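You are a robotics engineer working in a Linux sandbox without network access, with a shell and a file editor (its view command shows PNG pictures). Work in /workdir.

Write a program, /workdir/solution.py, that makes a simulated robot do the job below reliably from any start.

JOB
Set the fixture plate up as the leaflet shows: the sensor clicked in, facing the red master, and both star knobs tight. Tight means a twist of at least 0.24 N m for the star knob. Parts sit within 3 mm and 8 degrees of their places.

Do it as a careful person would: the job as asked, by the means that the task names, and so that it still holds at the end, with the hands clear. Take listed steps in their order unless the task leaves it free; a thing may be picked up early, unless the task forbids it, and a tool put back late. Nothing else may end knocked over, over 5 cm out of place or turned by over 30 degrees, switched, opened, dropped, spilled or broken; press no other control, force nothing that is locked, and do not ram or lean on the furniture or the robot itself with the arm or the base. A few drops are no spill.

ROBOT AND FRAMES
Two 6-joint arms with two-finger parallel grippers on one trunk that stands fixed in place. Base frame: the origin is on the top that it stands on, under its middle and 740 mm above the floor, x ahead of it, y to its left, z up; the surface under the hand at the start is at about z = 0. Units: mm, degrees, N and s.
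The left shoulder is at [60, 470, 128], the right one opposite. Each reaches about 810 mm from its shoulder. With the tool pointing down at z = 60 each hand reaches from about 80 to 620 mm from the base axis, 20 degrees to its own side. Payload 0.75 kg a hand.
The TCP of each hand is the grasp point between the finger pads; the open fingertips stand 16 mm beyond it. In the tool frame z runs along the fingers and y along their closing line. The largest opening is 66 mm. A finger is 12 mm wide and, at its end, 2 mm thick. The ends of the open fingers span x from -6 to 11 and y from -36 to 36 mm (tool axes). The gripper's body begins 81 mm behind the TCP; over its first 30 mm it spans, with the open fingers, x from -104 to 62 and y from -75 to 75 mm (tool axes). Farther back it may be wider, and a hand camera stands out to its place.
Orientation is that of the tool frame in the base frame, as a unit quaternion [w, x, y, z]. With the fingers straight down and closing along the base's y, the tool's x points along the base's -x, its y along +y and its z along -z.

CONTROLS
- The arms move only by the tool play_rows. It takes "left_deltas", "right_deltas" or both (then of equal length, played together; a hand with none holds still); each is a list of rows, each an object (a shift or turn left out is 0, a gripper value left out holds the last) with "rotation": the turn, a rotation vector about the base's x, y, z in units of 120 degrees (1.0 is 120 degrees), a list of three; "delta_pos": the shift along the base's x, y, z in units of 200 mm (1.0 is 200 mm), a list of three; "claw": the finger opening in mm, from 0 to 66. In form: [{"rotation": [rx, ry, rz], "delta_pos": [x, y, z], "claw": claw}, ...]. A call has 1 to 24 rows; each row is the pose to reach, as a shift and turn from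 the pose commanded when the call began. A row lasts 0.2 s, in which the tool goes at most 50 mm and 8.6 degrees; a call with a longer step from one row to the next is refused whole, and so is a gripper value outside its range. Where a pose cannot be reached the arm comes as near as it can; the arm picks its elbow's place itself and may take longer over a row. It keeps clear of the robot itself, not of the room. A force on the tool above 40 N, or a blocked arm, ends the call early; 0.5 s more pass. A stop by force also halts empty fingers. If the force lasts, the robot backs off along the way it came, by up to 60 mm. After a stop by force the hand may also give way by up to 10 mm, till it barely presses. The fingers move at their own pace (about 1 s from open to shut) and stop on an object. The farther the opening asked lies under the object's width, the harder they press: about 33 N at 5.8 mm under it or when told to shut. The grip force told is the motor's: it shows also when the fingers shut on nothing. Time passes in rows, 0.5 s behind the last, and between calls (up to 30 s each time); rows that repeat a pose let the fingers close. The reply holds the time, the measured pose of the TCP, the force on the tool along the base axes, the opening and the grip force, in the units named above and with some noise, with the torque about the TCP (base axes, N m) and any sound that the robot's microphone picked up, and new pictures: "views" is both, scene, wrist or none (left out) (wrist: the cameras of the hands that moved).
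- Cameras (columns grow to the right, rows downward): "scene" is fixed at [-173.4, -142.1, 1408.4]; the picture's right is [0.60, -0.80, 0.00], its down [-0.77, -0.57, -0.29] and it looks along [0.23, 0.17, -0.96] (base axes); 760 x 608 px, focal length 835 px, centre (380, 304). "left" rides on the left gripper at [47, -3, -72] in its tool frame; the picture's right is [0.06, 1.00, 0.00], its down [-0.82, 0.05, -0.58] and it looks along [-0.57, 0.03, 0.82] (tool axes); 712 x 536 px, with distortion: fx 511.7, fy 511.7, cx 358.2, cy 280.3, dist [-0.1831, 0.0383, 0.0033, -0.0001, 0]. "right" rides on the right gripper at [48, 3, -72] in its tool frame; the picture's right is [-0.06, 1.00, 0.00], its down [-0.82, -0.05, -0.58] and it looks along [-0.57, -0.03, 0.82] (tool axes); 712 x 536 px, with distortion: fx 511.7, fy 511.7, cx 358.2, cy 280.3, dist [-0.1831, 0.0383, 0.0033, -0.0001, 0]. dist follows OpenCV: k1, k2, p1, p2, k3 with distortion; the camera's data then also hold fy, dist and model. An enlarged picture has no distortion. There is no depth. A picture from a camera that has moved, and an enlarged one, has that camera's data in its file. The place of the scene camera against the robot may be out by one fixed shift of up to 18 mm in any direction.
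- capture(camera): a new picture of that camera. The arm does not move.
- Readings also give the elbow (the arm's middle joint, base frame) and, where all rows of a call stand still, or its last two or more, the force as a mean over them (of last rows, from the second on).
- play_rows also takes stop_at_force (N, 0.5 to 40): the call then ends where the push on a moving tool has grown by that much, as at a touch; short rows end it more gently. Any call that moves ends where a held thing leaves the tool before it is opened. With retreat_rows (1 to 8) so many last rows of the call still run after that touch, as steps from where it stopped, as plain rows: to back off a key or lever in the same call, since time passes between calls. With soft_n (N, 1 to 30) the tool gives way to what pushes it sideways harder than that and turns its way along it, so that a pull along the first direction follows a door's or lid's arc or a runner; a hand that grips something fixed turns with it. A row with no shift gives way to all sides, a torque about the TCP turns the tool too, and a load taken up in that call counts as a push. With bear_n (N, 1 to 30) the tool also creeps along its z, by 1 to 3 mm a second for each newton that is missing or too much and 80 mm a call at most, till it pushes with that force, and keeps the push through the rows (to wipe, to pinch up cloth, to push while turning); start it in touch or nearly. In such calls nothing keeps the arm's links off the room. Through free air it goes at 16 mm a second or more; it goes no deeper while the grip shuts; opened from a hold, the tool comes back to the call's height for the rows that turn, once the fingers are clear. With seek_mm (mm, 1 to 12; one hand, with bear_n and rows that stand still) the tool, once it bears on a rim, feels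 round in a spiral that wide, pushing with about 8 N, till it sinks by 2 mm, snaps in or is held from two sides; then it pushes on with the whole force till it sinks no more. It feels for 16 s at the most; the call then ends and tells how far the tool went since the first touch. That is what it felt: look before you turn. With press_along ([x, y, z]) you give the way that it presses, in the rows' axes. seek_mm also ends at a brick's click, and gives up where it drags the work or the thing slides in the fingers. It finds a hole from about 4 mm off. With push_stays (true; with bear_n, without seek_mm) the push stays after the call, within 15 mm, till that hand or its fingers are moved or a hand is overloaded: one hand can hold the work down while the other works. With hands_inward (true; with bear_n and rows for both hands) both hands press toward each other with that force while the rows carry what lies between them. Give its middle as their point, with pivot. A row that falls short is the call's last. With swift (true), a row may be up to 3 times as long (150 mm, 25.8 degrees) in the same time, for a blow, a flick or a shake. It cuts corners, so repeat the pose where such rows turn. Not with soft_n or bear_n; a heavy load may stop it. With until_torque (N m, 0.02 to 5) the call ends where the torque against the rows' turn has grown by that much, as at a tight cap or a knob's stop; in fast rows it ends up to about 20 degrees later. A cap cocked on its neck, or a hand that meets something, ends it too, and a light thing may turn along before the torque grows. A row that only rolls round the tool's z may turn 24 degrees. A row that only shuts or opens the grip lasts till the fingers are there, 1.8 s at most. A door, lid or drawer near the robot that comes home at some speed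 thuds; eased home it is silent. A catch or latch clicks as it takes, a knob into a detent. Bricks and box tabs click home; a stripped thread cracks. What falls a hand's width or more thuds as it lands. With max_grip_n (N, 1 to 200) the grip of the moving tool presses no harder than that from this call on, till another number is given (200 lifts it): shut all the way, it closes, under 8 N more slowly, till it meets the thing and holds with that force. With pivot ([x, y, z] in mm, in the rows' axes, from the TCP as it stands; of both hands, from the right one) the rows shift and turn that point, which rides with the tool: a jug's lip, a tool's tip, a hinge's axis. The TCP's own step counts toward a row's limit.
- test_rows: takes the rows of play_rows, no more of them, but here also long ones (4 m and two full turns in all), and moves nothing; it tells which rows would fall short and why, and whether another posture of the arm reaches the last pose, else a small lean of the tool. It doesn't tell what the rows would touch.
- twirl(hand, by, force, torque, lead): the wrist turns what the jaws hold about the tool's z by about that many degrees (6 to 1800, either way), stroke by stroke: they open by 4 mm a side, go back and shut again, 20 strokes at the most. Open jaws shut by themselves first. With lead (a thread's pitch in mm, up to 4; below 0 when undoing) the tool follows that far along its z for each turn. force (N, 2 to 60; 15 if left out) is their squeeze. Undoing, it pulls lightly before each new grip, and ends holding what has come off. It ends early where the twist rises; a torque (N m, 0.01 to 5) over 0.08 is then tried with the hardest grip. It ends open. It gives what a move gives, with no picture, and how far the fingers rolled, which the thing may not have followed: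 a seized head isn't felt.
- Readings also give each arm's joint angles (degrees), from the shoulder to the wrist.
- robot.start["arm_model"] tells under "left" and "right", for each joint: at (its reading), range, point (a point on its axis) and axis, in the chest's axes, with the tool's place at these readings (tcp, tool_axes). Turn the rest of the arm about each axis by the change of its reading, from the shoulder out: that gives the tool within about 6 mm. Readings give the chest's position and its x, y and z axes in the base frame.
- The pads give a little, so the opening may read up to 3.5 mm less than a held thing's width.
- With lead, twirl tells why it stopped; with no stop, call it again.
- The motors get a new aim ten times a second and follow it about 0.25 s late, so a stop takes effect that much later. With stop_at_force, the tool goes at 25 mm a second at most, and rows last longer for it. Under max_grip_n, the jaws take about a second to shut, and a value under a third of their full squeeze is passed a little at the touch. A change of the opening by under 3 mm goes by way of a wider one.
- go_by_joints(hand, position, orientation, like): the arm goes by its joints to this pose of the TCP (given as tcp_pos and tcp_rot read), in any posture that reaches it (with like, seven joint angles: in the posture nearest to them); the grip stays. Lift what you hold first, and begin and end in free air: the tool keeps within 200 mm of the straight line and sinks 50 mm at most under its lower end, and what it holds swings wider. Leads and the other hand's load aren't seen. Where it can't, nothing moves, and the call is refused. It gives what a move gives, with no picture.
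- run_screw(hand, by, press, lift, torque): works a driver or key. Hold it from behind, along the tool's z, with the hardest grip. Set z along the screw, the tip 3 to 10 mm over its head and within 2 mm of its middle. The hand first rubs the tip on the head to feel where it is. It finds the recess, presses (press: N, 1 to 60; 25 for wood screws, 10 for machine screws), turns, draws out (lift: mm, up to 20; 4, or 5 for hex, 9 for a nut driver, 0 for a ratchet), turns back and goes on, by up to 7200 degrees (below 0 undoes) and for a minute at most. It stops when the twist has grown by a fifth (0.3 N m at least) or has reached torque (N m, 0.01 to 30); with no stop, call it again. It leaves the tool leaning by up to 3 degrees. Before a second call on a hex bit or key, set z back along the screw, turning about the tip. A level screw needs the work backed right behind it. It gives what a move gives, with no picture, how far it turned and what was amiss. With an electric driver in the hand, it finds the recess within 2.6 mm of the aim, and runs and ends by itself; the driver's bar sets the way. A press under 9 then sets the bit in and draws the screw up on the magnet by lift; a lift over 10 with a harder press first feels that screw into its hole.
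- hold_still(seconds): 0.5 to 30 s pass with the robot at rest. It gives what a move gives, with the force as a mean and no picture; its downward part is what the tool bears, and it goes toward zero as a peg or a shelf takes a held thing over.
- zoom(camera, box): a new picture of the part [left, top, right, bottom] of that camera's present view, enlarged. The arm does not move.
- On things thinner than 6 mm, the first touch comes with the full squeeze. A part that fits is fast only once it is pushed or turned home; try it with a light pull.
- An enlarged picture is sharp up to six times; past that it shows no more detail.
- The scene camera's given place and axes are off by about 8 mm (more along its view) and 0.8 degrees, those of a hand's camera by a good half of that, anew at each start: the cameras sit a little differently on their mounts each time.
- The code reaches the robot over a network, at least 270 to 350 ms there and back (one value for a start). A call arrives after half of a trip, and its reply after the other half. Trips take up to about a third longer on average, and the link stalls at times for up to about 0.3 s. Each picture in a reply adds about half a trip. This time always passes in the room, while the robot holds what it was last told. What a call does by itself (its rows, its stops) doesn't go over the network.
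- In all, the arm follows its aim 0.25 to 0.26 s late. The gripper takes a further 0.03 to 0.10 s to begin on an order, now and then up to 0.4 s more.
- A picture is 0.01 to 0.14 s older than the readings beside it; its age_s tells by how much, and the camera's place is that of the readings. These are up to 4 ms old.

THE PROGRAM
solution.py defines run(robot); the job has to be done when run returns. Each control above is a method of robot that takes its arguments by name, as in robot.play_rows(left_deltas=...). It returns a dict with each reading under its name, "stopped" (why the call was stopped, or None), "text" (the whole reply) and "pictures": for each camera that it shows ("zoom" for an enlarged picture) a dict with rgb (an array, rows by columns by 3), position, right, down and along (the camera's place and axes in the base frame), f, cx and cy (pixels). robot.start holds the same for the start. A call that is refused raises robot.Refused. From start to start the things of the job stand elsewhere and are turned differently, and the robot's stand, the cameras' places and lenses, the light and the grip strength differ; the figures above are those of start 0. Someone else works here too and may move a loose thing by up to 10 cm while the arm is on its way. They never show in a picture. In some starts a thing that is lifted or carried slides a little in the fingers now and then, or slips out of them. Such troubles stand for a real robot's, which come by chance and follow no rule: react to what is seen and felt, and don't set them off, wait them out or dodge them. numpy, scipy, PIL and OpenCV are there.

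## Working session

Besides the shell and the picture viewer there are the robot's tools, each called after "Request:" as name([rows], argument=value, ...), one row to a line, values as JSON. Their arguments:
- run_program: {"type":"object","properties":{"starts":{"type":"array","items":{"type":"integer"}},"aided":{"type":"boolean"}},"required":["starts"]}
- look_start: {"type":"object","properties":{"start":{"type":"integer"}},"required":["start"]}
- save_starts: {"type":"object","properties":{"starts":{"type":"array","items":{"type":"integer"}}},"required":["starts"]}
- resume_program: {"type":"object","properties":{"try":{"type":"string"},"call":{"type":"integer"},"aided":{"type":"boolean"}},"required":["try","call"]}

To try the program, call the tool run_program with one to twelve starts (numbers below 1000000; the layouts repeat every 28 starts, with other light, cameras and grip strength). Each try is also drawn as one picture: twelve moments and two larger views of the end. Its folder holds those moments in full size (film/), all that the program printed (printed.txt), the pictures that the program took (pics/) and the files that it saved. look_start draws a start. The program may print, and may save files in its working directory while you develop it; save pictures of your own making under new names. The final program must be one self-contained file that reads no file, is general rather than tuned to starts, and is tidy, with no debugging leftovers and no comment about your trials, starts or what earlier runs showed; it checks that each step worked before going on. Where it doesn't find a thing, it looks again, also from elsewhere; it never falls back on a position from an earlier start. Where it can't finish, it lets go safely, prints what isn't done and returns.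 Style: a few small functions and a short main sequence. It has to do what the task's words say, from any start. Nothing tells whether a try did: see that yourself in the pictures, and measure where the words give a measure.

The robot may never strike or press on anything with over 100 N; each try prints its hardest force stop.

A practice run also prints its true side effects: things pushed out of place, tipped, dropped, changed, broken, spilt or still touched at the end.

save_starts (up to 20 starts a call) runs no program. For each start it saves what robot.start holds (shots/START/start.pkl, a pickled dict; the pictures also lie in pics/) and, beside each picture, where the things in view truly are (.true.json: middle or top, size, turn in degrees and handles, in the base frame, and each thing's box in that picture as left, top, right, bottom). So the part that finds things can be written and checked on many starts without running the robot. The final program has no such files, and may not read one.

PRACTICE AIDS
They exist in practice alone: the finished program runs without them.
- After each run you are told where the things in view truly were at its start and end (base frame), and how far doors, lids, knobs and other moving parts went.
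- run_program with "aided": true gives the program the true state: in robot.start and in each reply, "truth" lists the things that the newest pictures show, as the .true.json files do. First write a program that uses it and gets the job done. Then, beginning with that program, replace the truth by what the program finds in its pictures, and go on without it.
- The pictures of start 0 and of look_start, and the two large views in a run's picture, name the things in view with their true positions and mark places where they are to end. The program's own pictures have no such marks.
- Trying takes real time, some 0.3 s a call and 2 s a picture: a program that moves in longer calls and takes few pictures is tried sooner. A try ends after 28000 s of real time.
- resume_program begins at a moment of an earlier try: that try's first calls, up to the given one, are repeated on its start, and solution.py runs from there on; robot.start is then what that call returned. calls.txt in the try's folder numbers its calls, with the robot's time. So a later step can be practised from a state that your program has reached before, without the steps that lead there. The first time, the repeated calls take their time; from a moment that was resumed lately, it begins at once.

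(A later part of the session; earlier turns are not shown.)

View /workdir/tmp/m.png

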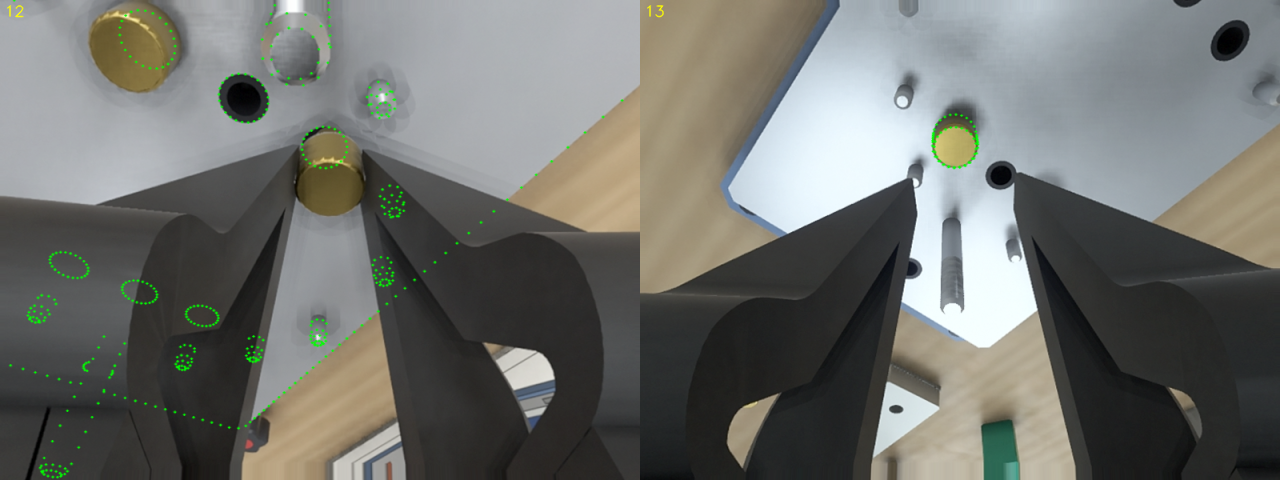

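```bash
cd /workdir && wc -l src/*.py && cat src/m_plan.py
```

```text
  104 src/a_core.py
   53 src/b_kin.py
  119 src/c_shape.py
   32 src/d_models.py
  128 src/d_parts.py
  133 src/e_view.py
  163 src/f_arm.py
  114 src/g_room.py
  128 src/h_calibrate.py
   46 src/i_survey.py
   38 src/j_colours.py
  232 src/k_search.py
  185 src/m_plan.py
   98 src/m_zclose.py
  208 src/n_handle.py
  112 src/o_main.py
 1893 total


# ---------------------------------------------------------------- planning moves

STAND_OFF = 55  # how far short of its grip the hand stops to look
SPARE = 9  # how much wider than a part the fingers open beside it
STOP_COST = 6  # for putting a part down to grip it anew
SIDE_LEANS = shift(z=12) @ turn("x", [0, 8, -8, 15, -15]) @ shift(z=-12)  # of the tool, about its fingertips


@dataclass
class Move:
    """An arm takes a part from start to end, with its tool at hold in the part's frame.

    The tool comes to the part at way_in; from a lean to one side, the fingers turn the part as they shut."""
    cost: float
    arm: Arm
    part: Part
    start: np.ndarray
    end: np.ndarray
    hold: np.ndarray
    way_in: np.ndarray
    width: float
    final: bool


@functools.lru_cache(maxsize=None)
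def holds(kind):
    """The tool's possible poses in the part's frame, the part's width between the fingers, and a cost for each."""
    rows, pad = [], 0 if kind is KNOB else PAD_MIDDLE
    for (middle, closing, width, cost), side in itertools.product(kind.grips, (1, -1) if kind.turns % 2 else (1,)):
        across = side * np.array(closing)
        along = X if abs(across[2]) > 0.5 else -Z
        frame = shift(*middle)
        frame[:3, :3] = np.array([np.cross(across, along), across, along]).T
        rows += [(frame @ turn("y", angle) @ shift(-pad, 0, -depth), width, cost + (depth / 9) ** 2)
                 for angle in np.arange(0, 360, 7.5) for depth in (2, 5, 8, 11, 13)]
    poses, widths, costs = map(np.array, zip(*rows))
    clear = gap(GRIPPER_BODY, poses, kind.shape, np.eye(4), 6) > 5
    for width in set(widths):
        own = widths == width
        clear[own] &= gap(fingers(width + 6), poses[own], kind.shape, np.eye(4), 1) > 0.8
    return poses[clear], widths[clear], costs[clear]


def posture_costs(arm, tools):
    """How awkward each of these poses is for the arm and its camera; infinite where it cannot work there."""
    room = np.min([joint_room(arm.rough_joints(poses)) + extra for poses, extra in (
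        (tools, 0), (tools @ shift(z=-STAND_OFF), 2), (raised(tools, 40), 2))], 0)
    forearm = tools[:, :2, 3] - WRIST_TO_TCP * tools[:, :2, 2] - arm.shoulder[:2]
    share = np.clip(forearm @ -arm.shoulder[:2] / norm(forearm) ** 2, 0, 1)
    from_trunk = norm(arm.shoulder[:2] + share[:, None] * forearm)
    slant = 180 - lean(tools @ arm.mount)
    costs = ((180 - lean(tools)) / 25) ** 2 + (np.maximum(slant - 35, 0) / 25) ** 2 + np.maximum(14 - room, 0) / 4
    return np.where((room > 3) & (from_trunk > 85), costs, np.inf)


def tip_heights(tools, openings):
    """How far the lowest corner of the fingertips is over the table."""
    tips = fingers(0).corners[fingers(0).corners[:, 2] > 0]
    return (tools[:, 2, :3] @ tips.T).min(1) + tools[:, 2, 3] - openings / 2 * np.abs(tools[:, 2, 1])


def grip_costs(room, kind, wheres):
    """For each arm, pose of the part and hold: how hard it is to have the hand there, if nothing is in the way."""
    poses, _, hold_costs = holds(kind)
    up = np.einsum("wi,hij->whj", wheres[:, 2], poses)
    where, hold = np.nonzero((up[..., 2] < -0.6) & (np.abs(up[..., 1]) < 0.3))
    tools = wheres[where] @ poses[hold]
    over_table = tip_heights(tools, 36)
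    common = np.where(over_table > 0.5, np.maximum(3 - over_table, 0), np.inf) + 30 * np.abs(tools[:, 2, 1])
    for failed in room.failures:
        alike = np.einsum("tij,ij->t", tools[:, :3, :3], failed[:3, :3]) > 1 + 2 * np.cos(np.radians(30))
        common += 1.5 * (alike & (norm(tools[:, :3, 3] - failed[:3, 3]) < 90))
    costs = np.full((len(room.arms), *up.shape[:2]), np.inf)
    costs[:, where, hold] = [common + hold_costs[hold] / 2 + posture_costs(arm, tools) for arm in room.arms]
    return costs


def crowding_costs(room, part, tools, widths):
    """What the things round these poses of the hand add to their costs."""
    space = np.zeros(len(tools))
    for width in set(widths):
        own = tools[widths == width]
        space[widths == width] = np.minimum(room.hand_space(own, width + SPARE, [part], 4),
                                            room.hand_space(own @ shift(z=-STAND_OFF), width + SPARE, [part], 4))
    return np.where(space > 0.3, (4 - space) ** 2 / 3, np.inf)


def lean_costs(room, part, tools, widths):
    """The crowding costs of these grips on a part, for each lean to the side. A lean is a last resort."""
    costs = np.full((len(SIDE_LEANS), len(tools)), np.inf)
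    costs[0] = crowding_costs(room, part, tools, widths)
    for i, side_lean in enumerate(SIDE_LEANS[1:], 1):
        leaning = tools @ side_lean
        tried = (costs[0] > 3) & (tip_heights(leaning, widths + SPARE) > 0.5)
        costs[i, tried] = crowding_costs(room, part, leaning[tried], widths[tried]) + 2 + lean(side_lean) / 8
    return costs


def is_barred(room, arm, tool, width):
    """Whether a pose of the hand is too near to the robot's own body."""
    near = min(gap(shape, tool[None], *other, 60)[0] for shape in (GRIPPER_BODY, fingers(width))
               for other in room.robot_parts) < 60
    return near and not arm.may_go_to(tool @ shift(z=2), width + SPARE)


def free_spots(room, part):
    """Clear places on the table where the part can be put down: two for both arms, and one near each."""
    cells = grid((70, -330), (470, 330), 0, 10).reshape(-1, 3)
    space = np.full(len(cells), 100.0)
    for shape, at in room.obstacles([part]):
        for solid, z in itertools.product(shape.solids, (3, 18, 40)):
            space = np.minimum(space, solid.distance(apply(inverse(at), cells + z * UP)))
    space -= part.kind.shape.radius
    reach = np.array([norm(cells[:, :2] - arm.shoulder[:2]) for arm in room.arms])
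    spots = []
    for distance in (reach.max(0), reach.max(0), *np.abs(reach - 380) + 380):
        merit = np.where(space > 8, np.minimum(space, 35) - 0.25 * np.maximum(distance - 450, 0), -np.inf)
        if np.isfinite(merit.max()):
            spots.append(cells[merit.argmax()])
            space[norm(cells - spots[-1]) < 60] = 0
    return spots


def rests_at(kind, spots):
    return [shift(*spot) @ turn("z", yaw) @ rest for spot in spots for rest in kind.rests
            for yaw in np.arange(0, 360 / (kind.turns if abs(rest[2, 2]) > 0.99 else 1), 22.5)]


def cheapest(costs, at_ends, between):
    """The cost of getting from each pose to an end, with two stops at most. costs is by arm, pose and hold."""
    to_go = at_ends
    for _ in range(2):
        onward = (costs + (costs + to_go[:, None]).min(1, keepdims=True)).min((0, 2))
        to_go = np.where(between, onward + STOP_COST, at_ends)
    return to_go[:, None]


def plan_move(room, parts, goals, stops=()):
    """The first move on the best way that brings one of these like parts to one of the goals, or None.

    The hand's room is checked only for those grips that lie on the best ways so far."""
    kind, (poses, widths, _) = parts[0].kind, holds(parts[0].kind)
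    wheres = np.array([*(part.pose for part in parts), *goals, *stops])[:, None] @ kind.symmetries
    role = np.repeat(["start", "goal", "stop"], [len(parts), len(goals), len(stops)])
    table = grip_costs(room, kind, wheres.reshape(-1, 4, 4)).reshape(2, *wheres.shape[:2], -1)
    if kind is KNOB:
        table[:, role == "goal"] += np.where(poses[:, 2, 2] < -0.999, 0, np.inf)
    unchecked = np.ones(table.shape[1:], bool)
    while True:
        costs = table.min(2)
        so_far, to_go = (cheapest(costs, np.where(role == end, 0, np.inf), role == "stop") for end in ("start", "goal"))
        rest = np.minimum(so_far + (costs + to_go).min(1, keepdims=True), to_go + (costs + so_far).min(1, keepdims=True))
        through = np.where(unchecked, (table + rest[:, :, None]).min(0), np.inf)
        total = costs[:, :len(parts), None] + (costs + to_go)[:, None]
        if not np.isfinite(total.min()):
            return None
        if through.min() > total.min() + 1e-6:
            hand, start, end, hold = np.unravel_index(total.argmin(), total.shape)
            arm, ends = room.arms[hand], [(i, table[hand, i, :, hold].argmin()) for i in (start, end)]
            barred = [at for at in ends if is_barred(room, arm, wheres[at] @ poses[hold], widths[hold])]
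            if not barred:
                leans = lean_costs(room, parts[start], wheres[ends[0]] @ poses[[hold]], widths[[hold]])
                return Move(total.min(), arm, parts[start], wheres[ends[0]], wheres[ends[1]], poses[hold],
                            poses[hold] @ SIDE_LEANS[leans.argmin()], widths[hold], role[end] == "goal")
            table[(hand, *barred[0], hold)] = np.inf
            continue
        best = np.argpartition(through.ravel(), 60)[:60]
        where, symmetry, hold = np.unravel_index(best[unchecked.ravel()[best]], unchecked.shape)
        owners = np.where(where < len(parts), where, -1)
        for owner in set(owners):
            w, s, h = (index[owners == owner] for index in (where, symmetry, hold))
            grips = wheres[w, s] @ poses[h], widths[h]
            table[:, w, s, h] += (lean_costs(room, parts[owner], *grips).min(0) if owner >= 0 else
                                  crowding_costs(room, parts[0] if len(parts) == 1 else None, *grips))
        unchecked[where, symmetry, hold] = False


def best_move(room, parts, goals):
    """The best move that brings one of the parts to one of the goals, or to a stop on the way; else None."""
    moves = [plan_move(room, parts, goals)]
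    if not moves[0] or moves[0].cost > STOP_COST + 3:
        moves += [plan_move(room, [part], goals, rests_at(part.kind, free_spots(room, part))) for part in parts]
    return min(filter(None, moves), key=lambda move: move.cost, default=None)
```

```bash
cd /workdir && cat src/n_handle.py src/o_main.py
```

```text
# ---------------------------------------------------------------- handling parts

DOWN = [0, 0, -1]
KNOB_TWIST = 0.35  # N m
THREAD_PITCH = 1.25
KNOB_OPENING = 44  # lets the fingers pass round its lobes
WRIST_END = 152


def creep(arm, goal, along=-UP, tolerance=0.7):
    """Brings the tool along a line to a goal nearby, in ever shorter steps, as the joints stick and slip."""
    for left in (24, 12, 6, 3, 1.5, 0, 0, 0, 0):
        by, spin = difference(goal, arm.tool)
        to_go = by @ along
        if left < 3 and -2 < to_go < 1 and norm(by - to_go * along) < tolerance and norm(spin) < 2:
            return
        if not left or left < 0.7 * to_go:
            aim = moved(goal, -along * (left or np.clip(to_go, -2, 0)))
            if left < 3 and norm(spin) < 1.2:
                aim[:3, :3] = arm.tool[:3, :3]
            arm.play(arm.line(aim, 12))


def widest(room, part, tool, width):
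    """How far the fingers open beside a part: well clear of it, if the things round it allow."""
    for opening in np.minimum(width + SPARE + np.array([12, 8, 4]), OPEN):
        if room.space(fingers(round(opening)), tool[None], [part], 4)[0] > 3.5:
            return opening
    return min(width + SPARE, OPEN)


def back_off(arm, tool):
    """Draws the open fingers back along themselves, starting from the given pose."""
    arm.play(tool @ shift(z=-np.array([0, 6, 15, 27, 40, STAND_OFF])))


def reach_for(room, move):
    """Brings the open fingers round the part. Gives the pose that the tool is meant to have there."""
    arm, part = move.arm, move.part
    part.pose, tool = move.start, move.start @ move.way_in
    room.travel(arm, tool @ shift(z=-STAND_OFF), widest(room, part, tool, move.width))
    sight(room, move)
    arm.play(arm.line(part.pose @ move.way_in @ shift(z=-30)))
    sight(room, move)
    tool = part.pose @ move.way_in
    creep(arm, tool, tool[:3, 2])
    return tool


def take(room, move):
    """Picks the part up."""
    arm, part, tool = move.arm, move.part, reach_for(room, move)
    opening = arm.width
    arm.stay(6, 0)
    if not -3.5 < arm.width - move.width < 2:
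        width = arm.width
        arm.stay(3, min(opening, OPEN))
        back_off(arm, tool)
        raise Trouble(f"the fingers shut to {width} mm on the {part.kind.name}")
    off = apply(inverse(arm.tool), tool[:3, 3]) * [1, 0, 1]
    arm.load, part.pose = Load(part, shift(*off) @ inverse(move.hold), arm.width), None
    arm.play(arm.line(raised(arm.tool, 38), 12))


def line_up(room, move):
    """Brings the load over its end and measures both. Gives the tool's pose with the load at its end."""
    arm, load, height = move.arm, move.arm.load, move.part.kind.entry * move.final + 14
    arm.play(arm.line(raised(move.end, height) @ inverse(load.in_hand)))
    view = arm.look()
    measure_load(arm, view)
    slip = plate_in(room, view) @ inverse(room.plate) if move.final else np.eye(4)
    tool = move.end @ inverse(load.in_hand)
    if joint_room(arm.joints_for(tool)) < -1 or room.hand_space(tool[None], load.width)[0] < -2.5:
        raise Trouble(f"the {load.part.kind.name} has slid too far in the fingers")
    return slip @ tool


def let_go(room, arm):
    tool, load = arm.tool, arm.load
    load.part.pose, arm.load = load.part.kind.settled(tool @ load.in_hand), None
    arm.stay(3, widest(room, load.part, tool, load.width + 1))
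    back_off(arm, tool)


def put_down(room, move):
    creep(move.arm, line_up(room, move))
    let_go(room, move.arm)


def press_home(arm, goal):
    """Presses the load into its seat, feeling for the way in if it bears on a rim. Tells whether it got there."""
    part = arm.load.part
    arm.stay(9, bear_n=4, press_along=DOWN)
    for force in (12, 20, 26):
        off = arm.tool[:3, 3] - goal[:3, 3]
        on_rim = off[2] > part.kind.entry - 3
        if norm(off[:2]) > (3 if on_rim else 5) or (on_rim and force > 12):
            break
        seek = {"seek_mm": 3} if on_rim or force == 20 else {}
        arm.stay(4 if seek else 9, bear_n=force, press_along=DOWN, **seek)
        off = arm.tool[:3, 3] - goal[:3, 3]
        if part.fast or (part.kind is not SENSOR and off[2] < 3 and norm(off[:2]) < 5):
            return True
    return False


def insert(room, move):
    """Sets the load in a little toward the shoulder, since a hand that presses slides away from there."""
    arm, part = move.arm, move.part
    inward = unit((arm.shoulder - move.end[:3, 3]) * [1, 1, 0])
    for _ in range(4):
        goal = line_up(room, move)
        creep(arm, moved(goal, (part.kind.entry + 1.5) * UP + 0.7 * inward), tolerance=0.6)
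        if press_home(arm, goal):
            let_go(room, arm)
            if not part.fast:
                check_seated(room, move)
            return
        arm.play(arm.line(raised(arm.tool, goal[2, 3] + part.kind.entry + 16 - arm.tool[2, 3]), 5))
    raise Trouble(f"the {part.kind.name} does not go in")


def start_thread(room, move):
    """Sets the knob on its stud and turns it till a light pull no longer lifts it."""
    arm = move.arm
    for _ in range(3):
        goal = line_up(room, move)
        creep(arm, raised(goal, KNOB.entry + 1.5))
        arm.stay(6, bear_n=4, press_along=DOWN)
        begin, axis = arm.joints[5], arm.read[:3, 2]
        if arm.roll(WRIST_END - begin, axis, bear_n=4, press_along=DOWN, until_torque=0.3)["stopped"]:
            arm.roll(begin - arm.joints[5], axis)
        height = arm.tool[2, 3]
        arm.stay(12, bear_n=4, press_along=UP.tolist())
        if arm.tool[2, 3] < height + 6:
            move.part.pose, arm.load = arm.tool @ arm.load.in_hand, None
            return
        arm.roll(begin - arm.joints[5], axis)
    raise Trouble("the star knob does not catch its thread")


def wind_back(arm, middle, axis):
    """Opens the fingers round a knob, and rolls the wrist back by whole lobes."""
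    arm.stay(1, KNOB_OPENING, max_grip_n=200)
    arm.roll(-60 * ((arm.joints[5] + WRIST_END + 10) // 60), axis)
    upright = shift(*middle) @ turn("z", heading(arm.tool @ TOOL_DOWN)) @ TOOL_DOWN
    if np.greater(norm(np.array(difference(upright, arm.tool))), (3.5, 2.5)).any():
        creep(arm, upright, tolerance=3)


def tighten(move):
    """Runs a knob down its stud with a light grip, and then twists it tight."""
    arm, knob, tool = move.arm, move.part, move.end @ move.hold
    middle, axis = np.r_[knob.pose[:2, 3], tool[2, 3] + 4], arm.readings_at([tool])[0, :3, 2]
    try:
        for _ in range(min(5, int(knob.pose[2, 3] - move.end[2, 3] - 0.7))):
            wind_back(arm, middle, axis)
            arm.stay(2, 0, max_grip_n=12)
            if arm.width < move.width - 6:
                knob.lose()
                raise Trouble("the fingers miss the star knob on its stud")
            knob.pose = raised(knob.pose, -1)
            if arm.roll(WRIST_END - arm.joints[5], axis, until_torque=0.2)["stopped"]:
                break
        for _ in range(6):
            wind_back(arm, middle, axis)
            reply = arm.call("twirl", hand=arm.hand, by=540, lead=THREAD_PITCH, torque=KNOB_TWIST)
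            if "torque asked for" in (reply["stopped"] or ""):
                knob.pose, knob.fast = move.end, True
                return
        raise Trouble("the star knob does not get tight")
    finally:
        arm.stay(2, KNOB_OPENING, max_grip_n=200)
        back_off(arm, arm.tool)


def carry_out(room, move):
    """Takes the part, and brings it to its seat or to its stop on the way."""
    arm, part = move.arm, move.part
    screwing = move.final and part.kind is KNOB
    if screwing and is_on_stud(part, move.end):
        reach_for(room, move)
    else:
        if screwing:
            ends = move.end @ turn("z", np.arange(0, 360, 5))
            move.end = ends[np.abs(arm.joints_for(ends @ move.hold)[:, 5] + WRIST_END - 4).argmin()]
        take(room, move)
        room.travel(arm, raised(move.end, part.kind.entry * move.final + 25) @ inverse(arm.load.in_hand))
        (start_thread if screwing else insert if move.final else put_down)(room, move)
    if screwing:
        tighten(move)
        check_seated(room, move)


def put_aside(room, arm):
    """Puts the load down on a free spot, in the rest that suits the way it is held."""
    part, hold = arm.load.part, inverse(arm.load.in_hand)
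    ends = (np.array(rests_at(part.kind, free_spots(room, part)))[:, None] @ part.kind.symmetries).reshape(-1, 4, 4)
    costs = posture_costs(arm, ends @ hold) + np.where(apply(ends @ hold, fingers(0).corners)[..., 2].min(1) > -1, 0, 99)
    for end in ends[costs.argsort()[:40]]:
        if room.hand_space((end @ hold)[None], arm.load.width + SPARE)[0] > 0:
            room.travel(arm, raised(end, 30) @ hold)
            creep(arm, raised(end, 3) @ hold)
            arm.stay(5, bear_n=2, press_along=DOWN)
            return let_go(room, arm)
    raise Trouble(f"there is no room to put the {part.kind.name} down")


# ---------------------------------------------------------------- the job

MOST_TRIES = 18  # for one more part to get into its seat


def open_seats(room, step):
    return [(kind, seat) for kind, seat in step if not any(part.seat is seat for part in room.parts)]


def loose_parts(room, kind):
    return [part for part in room.parts if part.kind is kind and part.seat is None and part.pose is not None]


def make_room(room, parts):
    """A move that takes a loose neighbour away from one of these parts, or None."""
    others = [other for other in room.parts
              if other.seat is None and other.pose is not None and other.kind is not RACK and other not in parts]
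    for distance, other in sorted(((min(norm(other.middle - part.middle) for part in parts), other)
                                   for other in others), key=lambda pair: pair[0]):
        if distance < 130:
            spots = [spot for spot in free_spots(room, other) if all(norm(spot - part.middle) > 130 for part in parts)]
            move = plan_move(room, [other], rests_at(other.kind, spots)) if spots else None
            if move:
                move.final = False
                return move
    return None


def fill_a_seat(room, seats):
    """Brings a part to one of these seats, or a stage nearer to it."""
    kind = seats[0][0]
    seats = [seat for other, seat in seats if other is kind]
    if not loose_parts(room, kind):
        find_missing(room)
    parts = loose_parts(room, kind)
    if not parts:
        raise Impossible(f"a {kind.name} was not found")
    goals = [room.plate @ seat for seat in seats]
    for part, (seat, goal) in itertools.product(parts, zip(seats, goals)):
        if is_in_place(kind, part.pose, goal) and (part.fast or kind not in (SENSOR, KNOB)):
            part.pose, part.seat = goal, seat
            return
        if kind is KNOB and is_on_stud(part, goal):
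            parts, goals = [part], [goal]
            break
    move = best_move(room, parts, goals) or make_room(room, parts)
    if not move:
        for part in parts:
            part.lose()
        raise Trouble(f"no arm can bring a {kind.name} to its seat from where it seems to be")
    carry_out(room, move)
    if move.final:
        seat = min(seats, key=lambda seat: mismatch(kind, room.plate @ seat, move.end)[0])
        move.part.pose, move.part.seat = room.plate @ seat, seat


def recover(room):
    """Frees the hands after a trouble, and looks for what has gone missing."""
    for arm in room.arms:
        if arm.load:
            put_aside(room, arm)
    find_missing(room)


def set_up(room):
    """Takes the leaflet's steps in their order, and checks each before the next."""
    most_seated, tries, checked, troubled = 0, 0, 0, False
    while tries < MOST_TRIES:
        done = next((i for i, step in enumerate(STEPS) if open_seats(room, step)), len(STEPS))
        try:
            if troubled:
                recover(room)
                troubled = False
            elif done > checked:
                check_step(room)
                checked = done
            elif done < len(STEPS):
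                checked = done
                fill_a_seat(room, open_seats(room, STEPS[done]))
            else:
                return
        except Trouble as trouble:
            print(f"Step {min(done + 1, len(STEPS))}: {trouble}.")
            room.failures += [arm.tool for arm in room.arms if arm is room.working]
            troubled = True
        seated = sum(part.seat is not None for part in room.parts)
        most_seated, tries = max(seated, most_seated), 0 if seated > most_seated else tries + 1
    raise Impossible("too much has gone wrong")


def clear_hands(room):
    for arm in sorted(room.arms, key=lambda arm: arm is not room.working):
        try:
            if arm.load:
                put_aside(room, arm)
            room.park(arm)
        except Trouble as trouble:
            print(f"Clearing the hands: {trouble}.")


def run(robot):
    room = Room(robot)
    try:
        get_bearings(room)
        set_up(room)
    except (Trouble, Impossible) as reason:
        print(f"Stopped: {reason}.")
    clear_hands(room)
    left = [kind.name for step in STEPS for kind, _ in open_seats(room, step)]
    print("Not done: " + ", ".join(left) + "." if left else "The fixture is set up.")
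```

```bash
cd /workdir && cat src/f_arm.py src/g_room.py
```

```text
# ---------------------------------------------------------------- arms

OPEN = 66


@dataclass(eq=False)
class Part:
    kind: Kind
    pose: np.ndarray = None  # None while it is carried, or while its place is not known
    seat: np.ndarray = None  # its place on the plate, once it is in it
    fast: bool = False  # whether it has clicked in, or is screwed tight
    lost_at: np.ndarray = None  # where it was last known to be, if it has gone missing

    @property
    def middle(self):
        return apply(self.pose, self.kind.shape.middle)

    def lose(self):
        self.lost_at, self.pose, self.seat = self.pose, None, None


@dataclass
class Load:
    """A part in a hand: its pose in the tool's frame, and the fingers' opening when they took it."""
    part: Part
    in_hand: np.ndarray
    width: float


class Arm:
    """One arm. It reads its poses with errors; the poses that go in and out of here are true ones."""

    def __init__(self, robot, hand):
        start = robot.start
        self.robot, self.hand = robot, hand
        self.shoulder = np.add(start["chest position"], start["arm_model"][hand]["point"][1])
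        self.mount = inverse(read_pose(start, hand)) @ camera_pose(start["pictures"][hand])
        self.errors = NO_ERRORS
        self.load = self.wood = self.open_view = None
        self.note(start)

    def note(self, reply):
        self.read, self.width = read_pose(reply, self.hand), reply[self.hand + "_width"]
        self.joints = solve_joints(self.shoulder, self.read)

    def call(self, control, **arguments):
        """Runs one of the robot's controls, and checks that the hand still has what it carries."""
        before, load = self.tool, self.load
        try:
            reply = getattr(self.robot, control)(**arguments)
        except self.robot.Refused as refusal:
            raise Trouble(f"{control} was refused: {refusal}") from None
        self.note(reply)
        if load and load.part.kind is SENSOR and "snap" in reply["text"]:
            load.part.fast = True
        if load and self.width < load.width - 4.5:
            load.part.lost_at, self.load = before @ load.in_hand, None
            raise Trouble(f"the {load.part.kind.name} has left the {self.hand} hand")
        return reply

    @property
    def tool(self):
        return chain(self.shoulder, self.joints, self.errors)[2]

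    def camera(self, joints, errors):
        return chain(self.shoulder, joints, errors)[2] @ moved(self.mount, errors[6:9], errors[9:12])

    def joints_for(self, tool):
        aim = tool
        for _ in range(5):
            joints = solve_joints(self.shoulder, aim)
            aim = aim @ inverse(chain(self.shoulder, joints, self.errors)[2]) @ tool
        return joints

    def rough_joints(self, tool):
        return solve_joints(self.shoulder + self.errors[12:15], tool) - self.errors[:6]

    def readings_at(self, tools):
        return chain(self.shoulder, self.joints_for(np.array(tools)))[2]

    def rows(self, readings, claw):
        """One row for each reading. They count from where the hand is, so its lag is made up for."""
        rows = [{"delta_pos": (by / 200).tolist(), "rotation": (spin / 120).tolist()}
                for by, spin in (difference(aim, self.read) for aim in readings)]
        if claw is not None:
            rows[0]["claw"] = float(claw)
        return {self.hand + "_deltas": rows}

    def may_go_to(self, tool, opening):
        """Whether the robot, which keeps clear of its own body, lets the hand have this pose."""
        return "no clear posture" not in self.robot.test_rows(**self.rows(self.readings_at([tool]), opening))["text"]

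    def play_readings(self, readings, claw=None, **options):
        reply = self.call("play_rows", **self.rows(readings, claw), **options)
        if reply["stopped"] and not options.keys() & {"bear_n", "until_torque"}:
            raise Trouble(f"the {self.hand} arm was stopped: {reply['stopped']}")
        return reply

    def play(self, tools, claw=None, **options):
        return self.play_readings(self.readings_at(tools), claw, **options)

    def stay(self, rows, claw=None, **options):
        return self.play_readings([self.read] * rows, claw, **options)

    def roll(self, by, axis, **options):
        """Turns the wrist about an axis, as read. The same axis there and back keeps the tool from wandering."""
        angles = np.linspace(0, by, int(abs(by) / 20) + 2)[1:]
        return self.play_readings([moved(self.read, spin=angle * axis) for angle in angles], **options)

    def line(self, goal, step=40.0):
        by, spin = difference(goal, self.tool)
        count = int(max(norm(by) / step, norm(spin) / 7)) + 1
        return [moved(self.tool, by * share, spin * share) for share in np.arange(1, count + 1) / count]

    def joint_path(self, stops):
        legs = [np.linspace(a, b, int((np.abs(b - a) / [1.5, 1.5, 2, 4, 3, 4]).max()) + 2)[1:]
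                for a, b in zip(stops, stops[1:])]
        return chain(self.shoulder, np.vstack([stops[0], *legs]), self.errors)[2]

    def follow(self, path, claw=None):
        """Goes along a path of closely spaced poses. Tells whether it got to the end."""
        path = self.readings_at(path)
        while len(path):
            rows, last = [], self.read
            while len(path) and len(rows) < 24:
                steps = [difference(there, last) for there in path[:12]]
                lengths = [max(norm(by) / 47, norm(spin) / 8.2) for by, spin in steps]
                count = [length > 1 for length in lengths + [2]].index(True)
                last = path[count - 1] if count else moved(last, *np.array(steps[0]) / lengths[0])
                rows.append(last)
                path = path[count:]
            self.play_readings(rows, claw)
            if np.greater(norm(np.array(difference(last, self.read))), (45, 15)).any():
                return False
        return True

    def bend_elbow(self):
        """Gets a stretched arm back into a posture from which rows can move it."""
        joints = self.joints + np.array([0, -0.6, 1, 0, 0, 0]) * (EASY_ELBOW - self.joints[2])
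        joints = np.clip(joints, JOINT_LOW + 10, JOINT_HIGH - 10)
        reading = chain(self.shoulder, joints)[2]
        self.call("go_by_joints", hand=self.hand, position=reading[:3, 3].tolist(),
                  orientation=np.roll(Rotation.from_matrix(reading[:3, :3]).as_quat(), 1).tolist(),
                  like=np.insert(joints, 2, 0).tolist())

    def look(self):
        """A picture from the hand's camera with the arm at rest."""
        picture = self.stay(1, views="wrist")["pictures"][self.hand]
        joints = solve_joints(self.shoulder, camera_pose(picture) @ inverse(self.mount))
        view = View(picture, self.camera(joints, self.errors))
        view.arm, view.joints, view.opening = self, joints, self.width
        return place_view(view)


def place_view(view):
    """Gives a view its camera's pose by the arm's errors, and masks the fingers in it."""
    arm = view.arm
    view.pose = arm.camera(view.joints, arm.errors)
    tool = chain(arm.shoulder, view.joints, arm.errors)[2]
    view.blind = view.border | cv2.dilate(view.outline(fingers(round(view.opening)), tool), np.ones((9, 9)))
    return view


# ---------------------------------------------------------------- getting about

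class Room:
    """What stands on the table, and the ways that the arms can take between those things."""

    def __init__(self, robot):
        self.arms = [Arm(robot, hand) for hand in HANDS]
        self.robot_parts = [(TRUNK, np.eye(4))] + [(ARM_FOOT, shift(*arm.shoulder[:2])) for arm in self.arms]
        self.fixed = [(UNSEEN, np.eye(4))]
        self.plate = None
        self.parts = [Part(kind) for step in STEPS for kind, _ in step] + [Part(RACK)]
        self.working = None
        self.failures = []  # poses of a tool at which something went wrong
        self.random = np.random.default_rng(0)

    def obstacles(self, without=()):
        return self.robot_parts + self.fixed + [(part.kind.shape, part.pose) for part in self.parts
                                                if part not in without and part.pose is not None]

    def near(self, where, without=()):
        """What stands round a pose, and may hide a part of what is there."""
        return [(shape, at) for shape, at in self.obstacles(without)
                if norm(apply(at, shape.middle) - where[:3, 3]) < shape.radius + 100]

    def missing(self):
        carried = [arm.load.part for arm in self.arms if arm.load]
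        return [part for part in self.parts if part.pose is None and part not in carried]

    def space(self, shape, poses, without=(), cap=25.0):
        """The room, up to cap, that a shape has at each of these poses; the table does not count."""
        return np.min([gap(shape, poses, *other, cap) for other in self.obstacles(without)], 0)

    def hand_space(self, tools, opening, without=(), cap=20.0):
        """The room for the hand at each of these poses. Its body needs more than its fingers."""
        body = np.minimum(self.space(GRIPPER_BODY, tools, without, cap + 5),
                          apply(tools, GRIPPER_BODY.corners)[..., 2].min(1))
        return np.minimum(body - 5, self.space(fingers(round(opening)), tools, without, cap))

    def is_free(self, arm, path, opening):
        """Whether a path keeps well clear of everything; at its ends it may be as close as they are."""
        room = np.minimum(self.hand_space(path, opening), path[:, 2, 3] - 20)
        if arm.load:
            shape, poses = arm.load.part.kind.shape, path @ arm.load.in_hand
            room = np.min([room, self.space(shape, poses), apply(poses, shape.corners)[..., 2].min(1)], 0)
        gone = np.cumsum(np.r_[0, norm(np.diff(path[:, :3, 3], axis=0))])
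        needed = np.minimum(room[0] + 0.15 * gone, room[-1] + 0.15 * (gone[-1] - gone)) - 3
        return (room > np.minimum(needed, 16)).all()

    def paths(self, arm, goal):
        """Ways to the goal by the joints: the direct one, then ever higher and wider ones."""
        start, end = arm.joints, arm.joints_for(goal)
        yield arm.joint_path([start, end])
        for attempt in range(200):
            stops = [arm.joints_for(raised(tool, (25, 50, 90, 140)[attempt % 4])) for tool in (arm.tool, goal)]
            stops.insert(1, np.mean(stops, 0))
            stray = self.random.normal(size=(3, 6)) * [0.1, 0.3, 0.3, 0.1, 0.3, 0.1] * min(attempt // 4 * 8, 80)
            stops = np.clip(stops + stray * [[0.4], [1], [0.4]], JOINT_LOW, JOINT_HIGH)
            straight = np.maximum(min(EASY_ELBOW, start[2], end[2]) - stops[:, 2:3], 0)
            stops += straight * [0, -0.5, 1, 0, 0, 0]
            yield arm.joint_path([start, *stops, end])

    def travel(self, arm, goal, claw=None):
        """Takes the hand through free air to the goal; the other arm makes way first."""
        if self.working not in (None, arm):
            self.park(self.working)
        for first in range(3):
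            if arm.joints[2] < JOINT_LOW[2] - 4:
                arm.bend_elbow()
            paths = itertools.islice(self.paths(arm, goal), 8 * first, None)
            path = next((path for path in paths if self.is_free(arm, path, max(arm.width, claw or 0))), None)
            if path is None:
                break
            self.working = arm
            if arm.follow(path[1:], claw):
                return
        raise Trouble(f"the {arm.hand} arm finds no way to {goal[:3, 3].round()}")

    def park(self, arm):
        side = np.sign(arm.shoulder[1])
        self.working = arm
        self.travel(arm, shift(arm.shoulder[0] + 290, arm.shoulder[1] + 30 * side, 230) @ TOOL_DOWN)
        self.working = None

    def viewpoints(self, arm, targets, distances, count=600, steepest=40):
        """Random free poses from which the arm's camera sees one of the targets above its fingers."""
        draw = self.random.uniform
        axes = (turn("z", draw(-180, 180, count)) @ turn("y", 47 - draw(0, steepest, count))
                @ turn("x", draw(-20, 20, count)) @ TOOL_DOWN)
        back = arm.mount[:3, 3] + np.outer(draw(*distances, count), unit(arm.mount[:3, :3] @ [0, -0.22, 1]))
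        tools = shift(*self.random.choice(targets, count).T) @ axes @ shift(*-back.T)
        joints = arm.joints_for(tools)
        tools = tools[(joint_room(joints) > 4) & (joints[:, 2] > EASY_ELBOW)]
        return tools[self.hand_space(tools, OPEN) > 15] if len(tools) else tools

    def look_from(self, arm, tool):
        """A picture from this pose, or from as near to it as the arm gets."""
        try:
            self.travel(arm, tool, OPEN)
        except Trouble as trouble:
            print(f"Looking round: {trouble}.")
        arm.open_view = arm.look()
        return arm.open_view


def travel_order(arm, tools):
    """The poses in an order that keeps the joints' way short."""
    joints, here, left = arm.joints_for(np.array(tools)), arm.joints, list(range(len(tools)))
    while left:
        nearest = min(left, key=lambda i: np.abs(joints[i] - here).max())
        left.remove(nearest)
        here = joints[nearest]
        yield tools[nearest]
```

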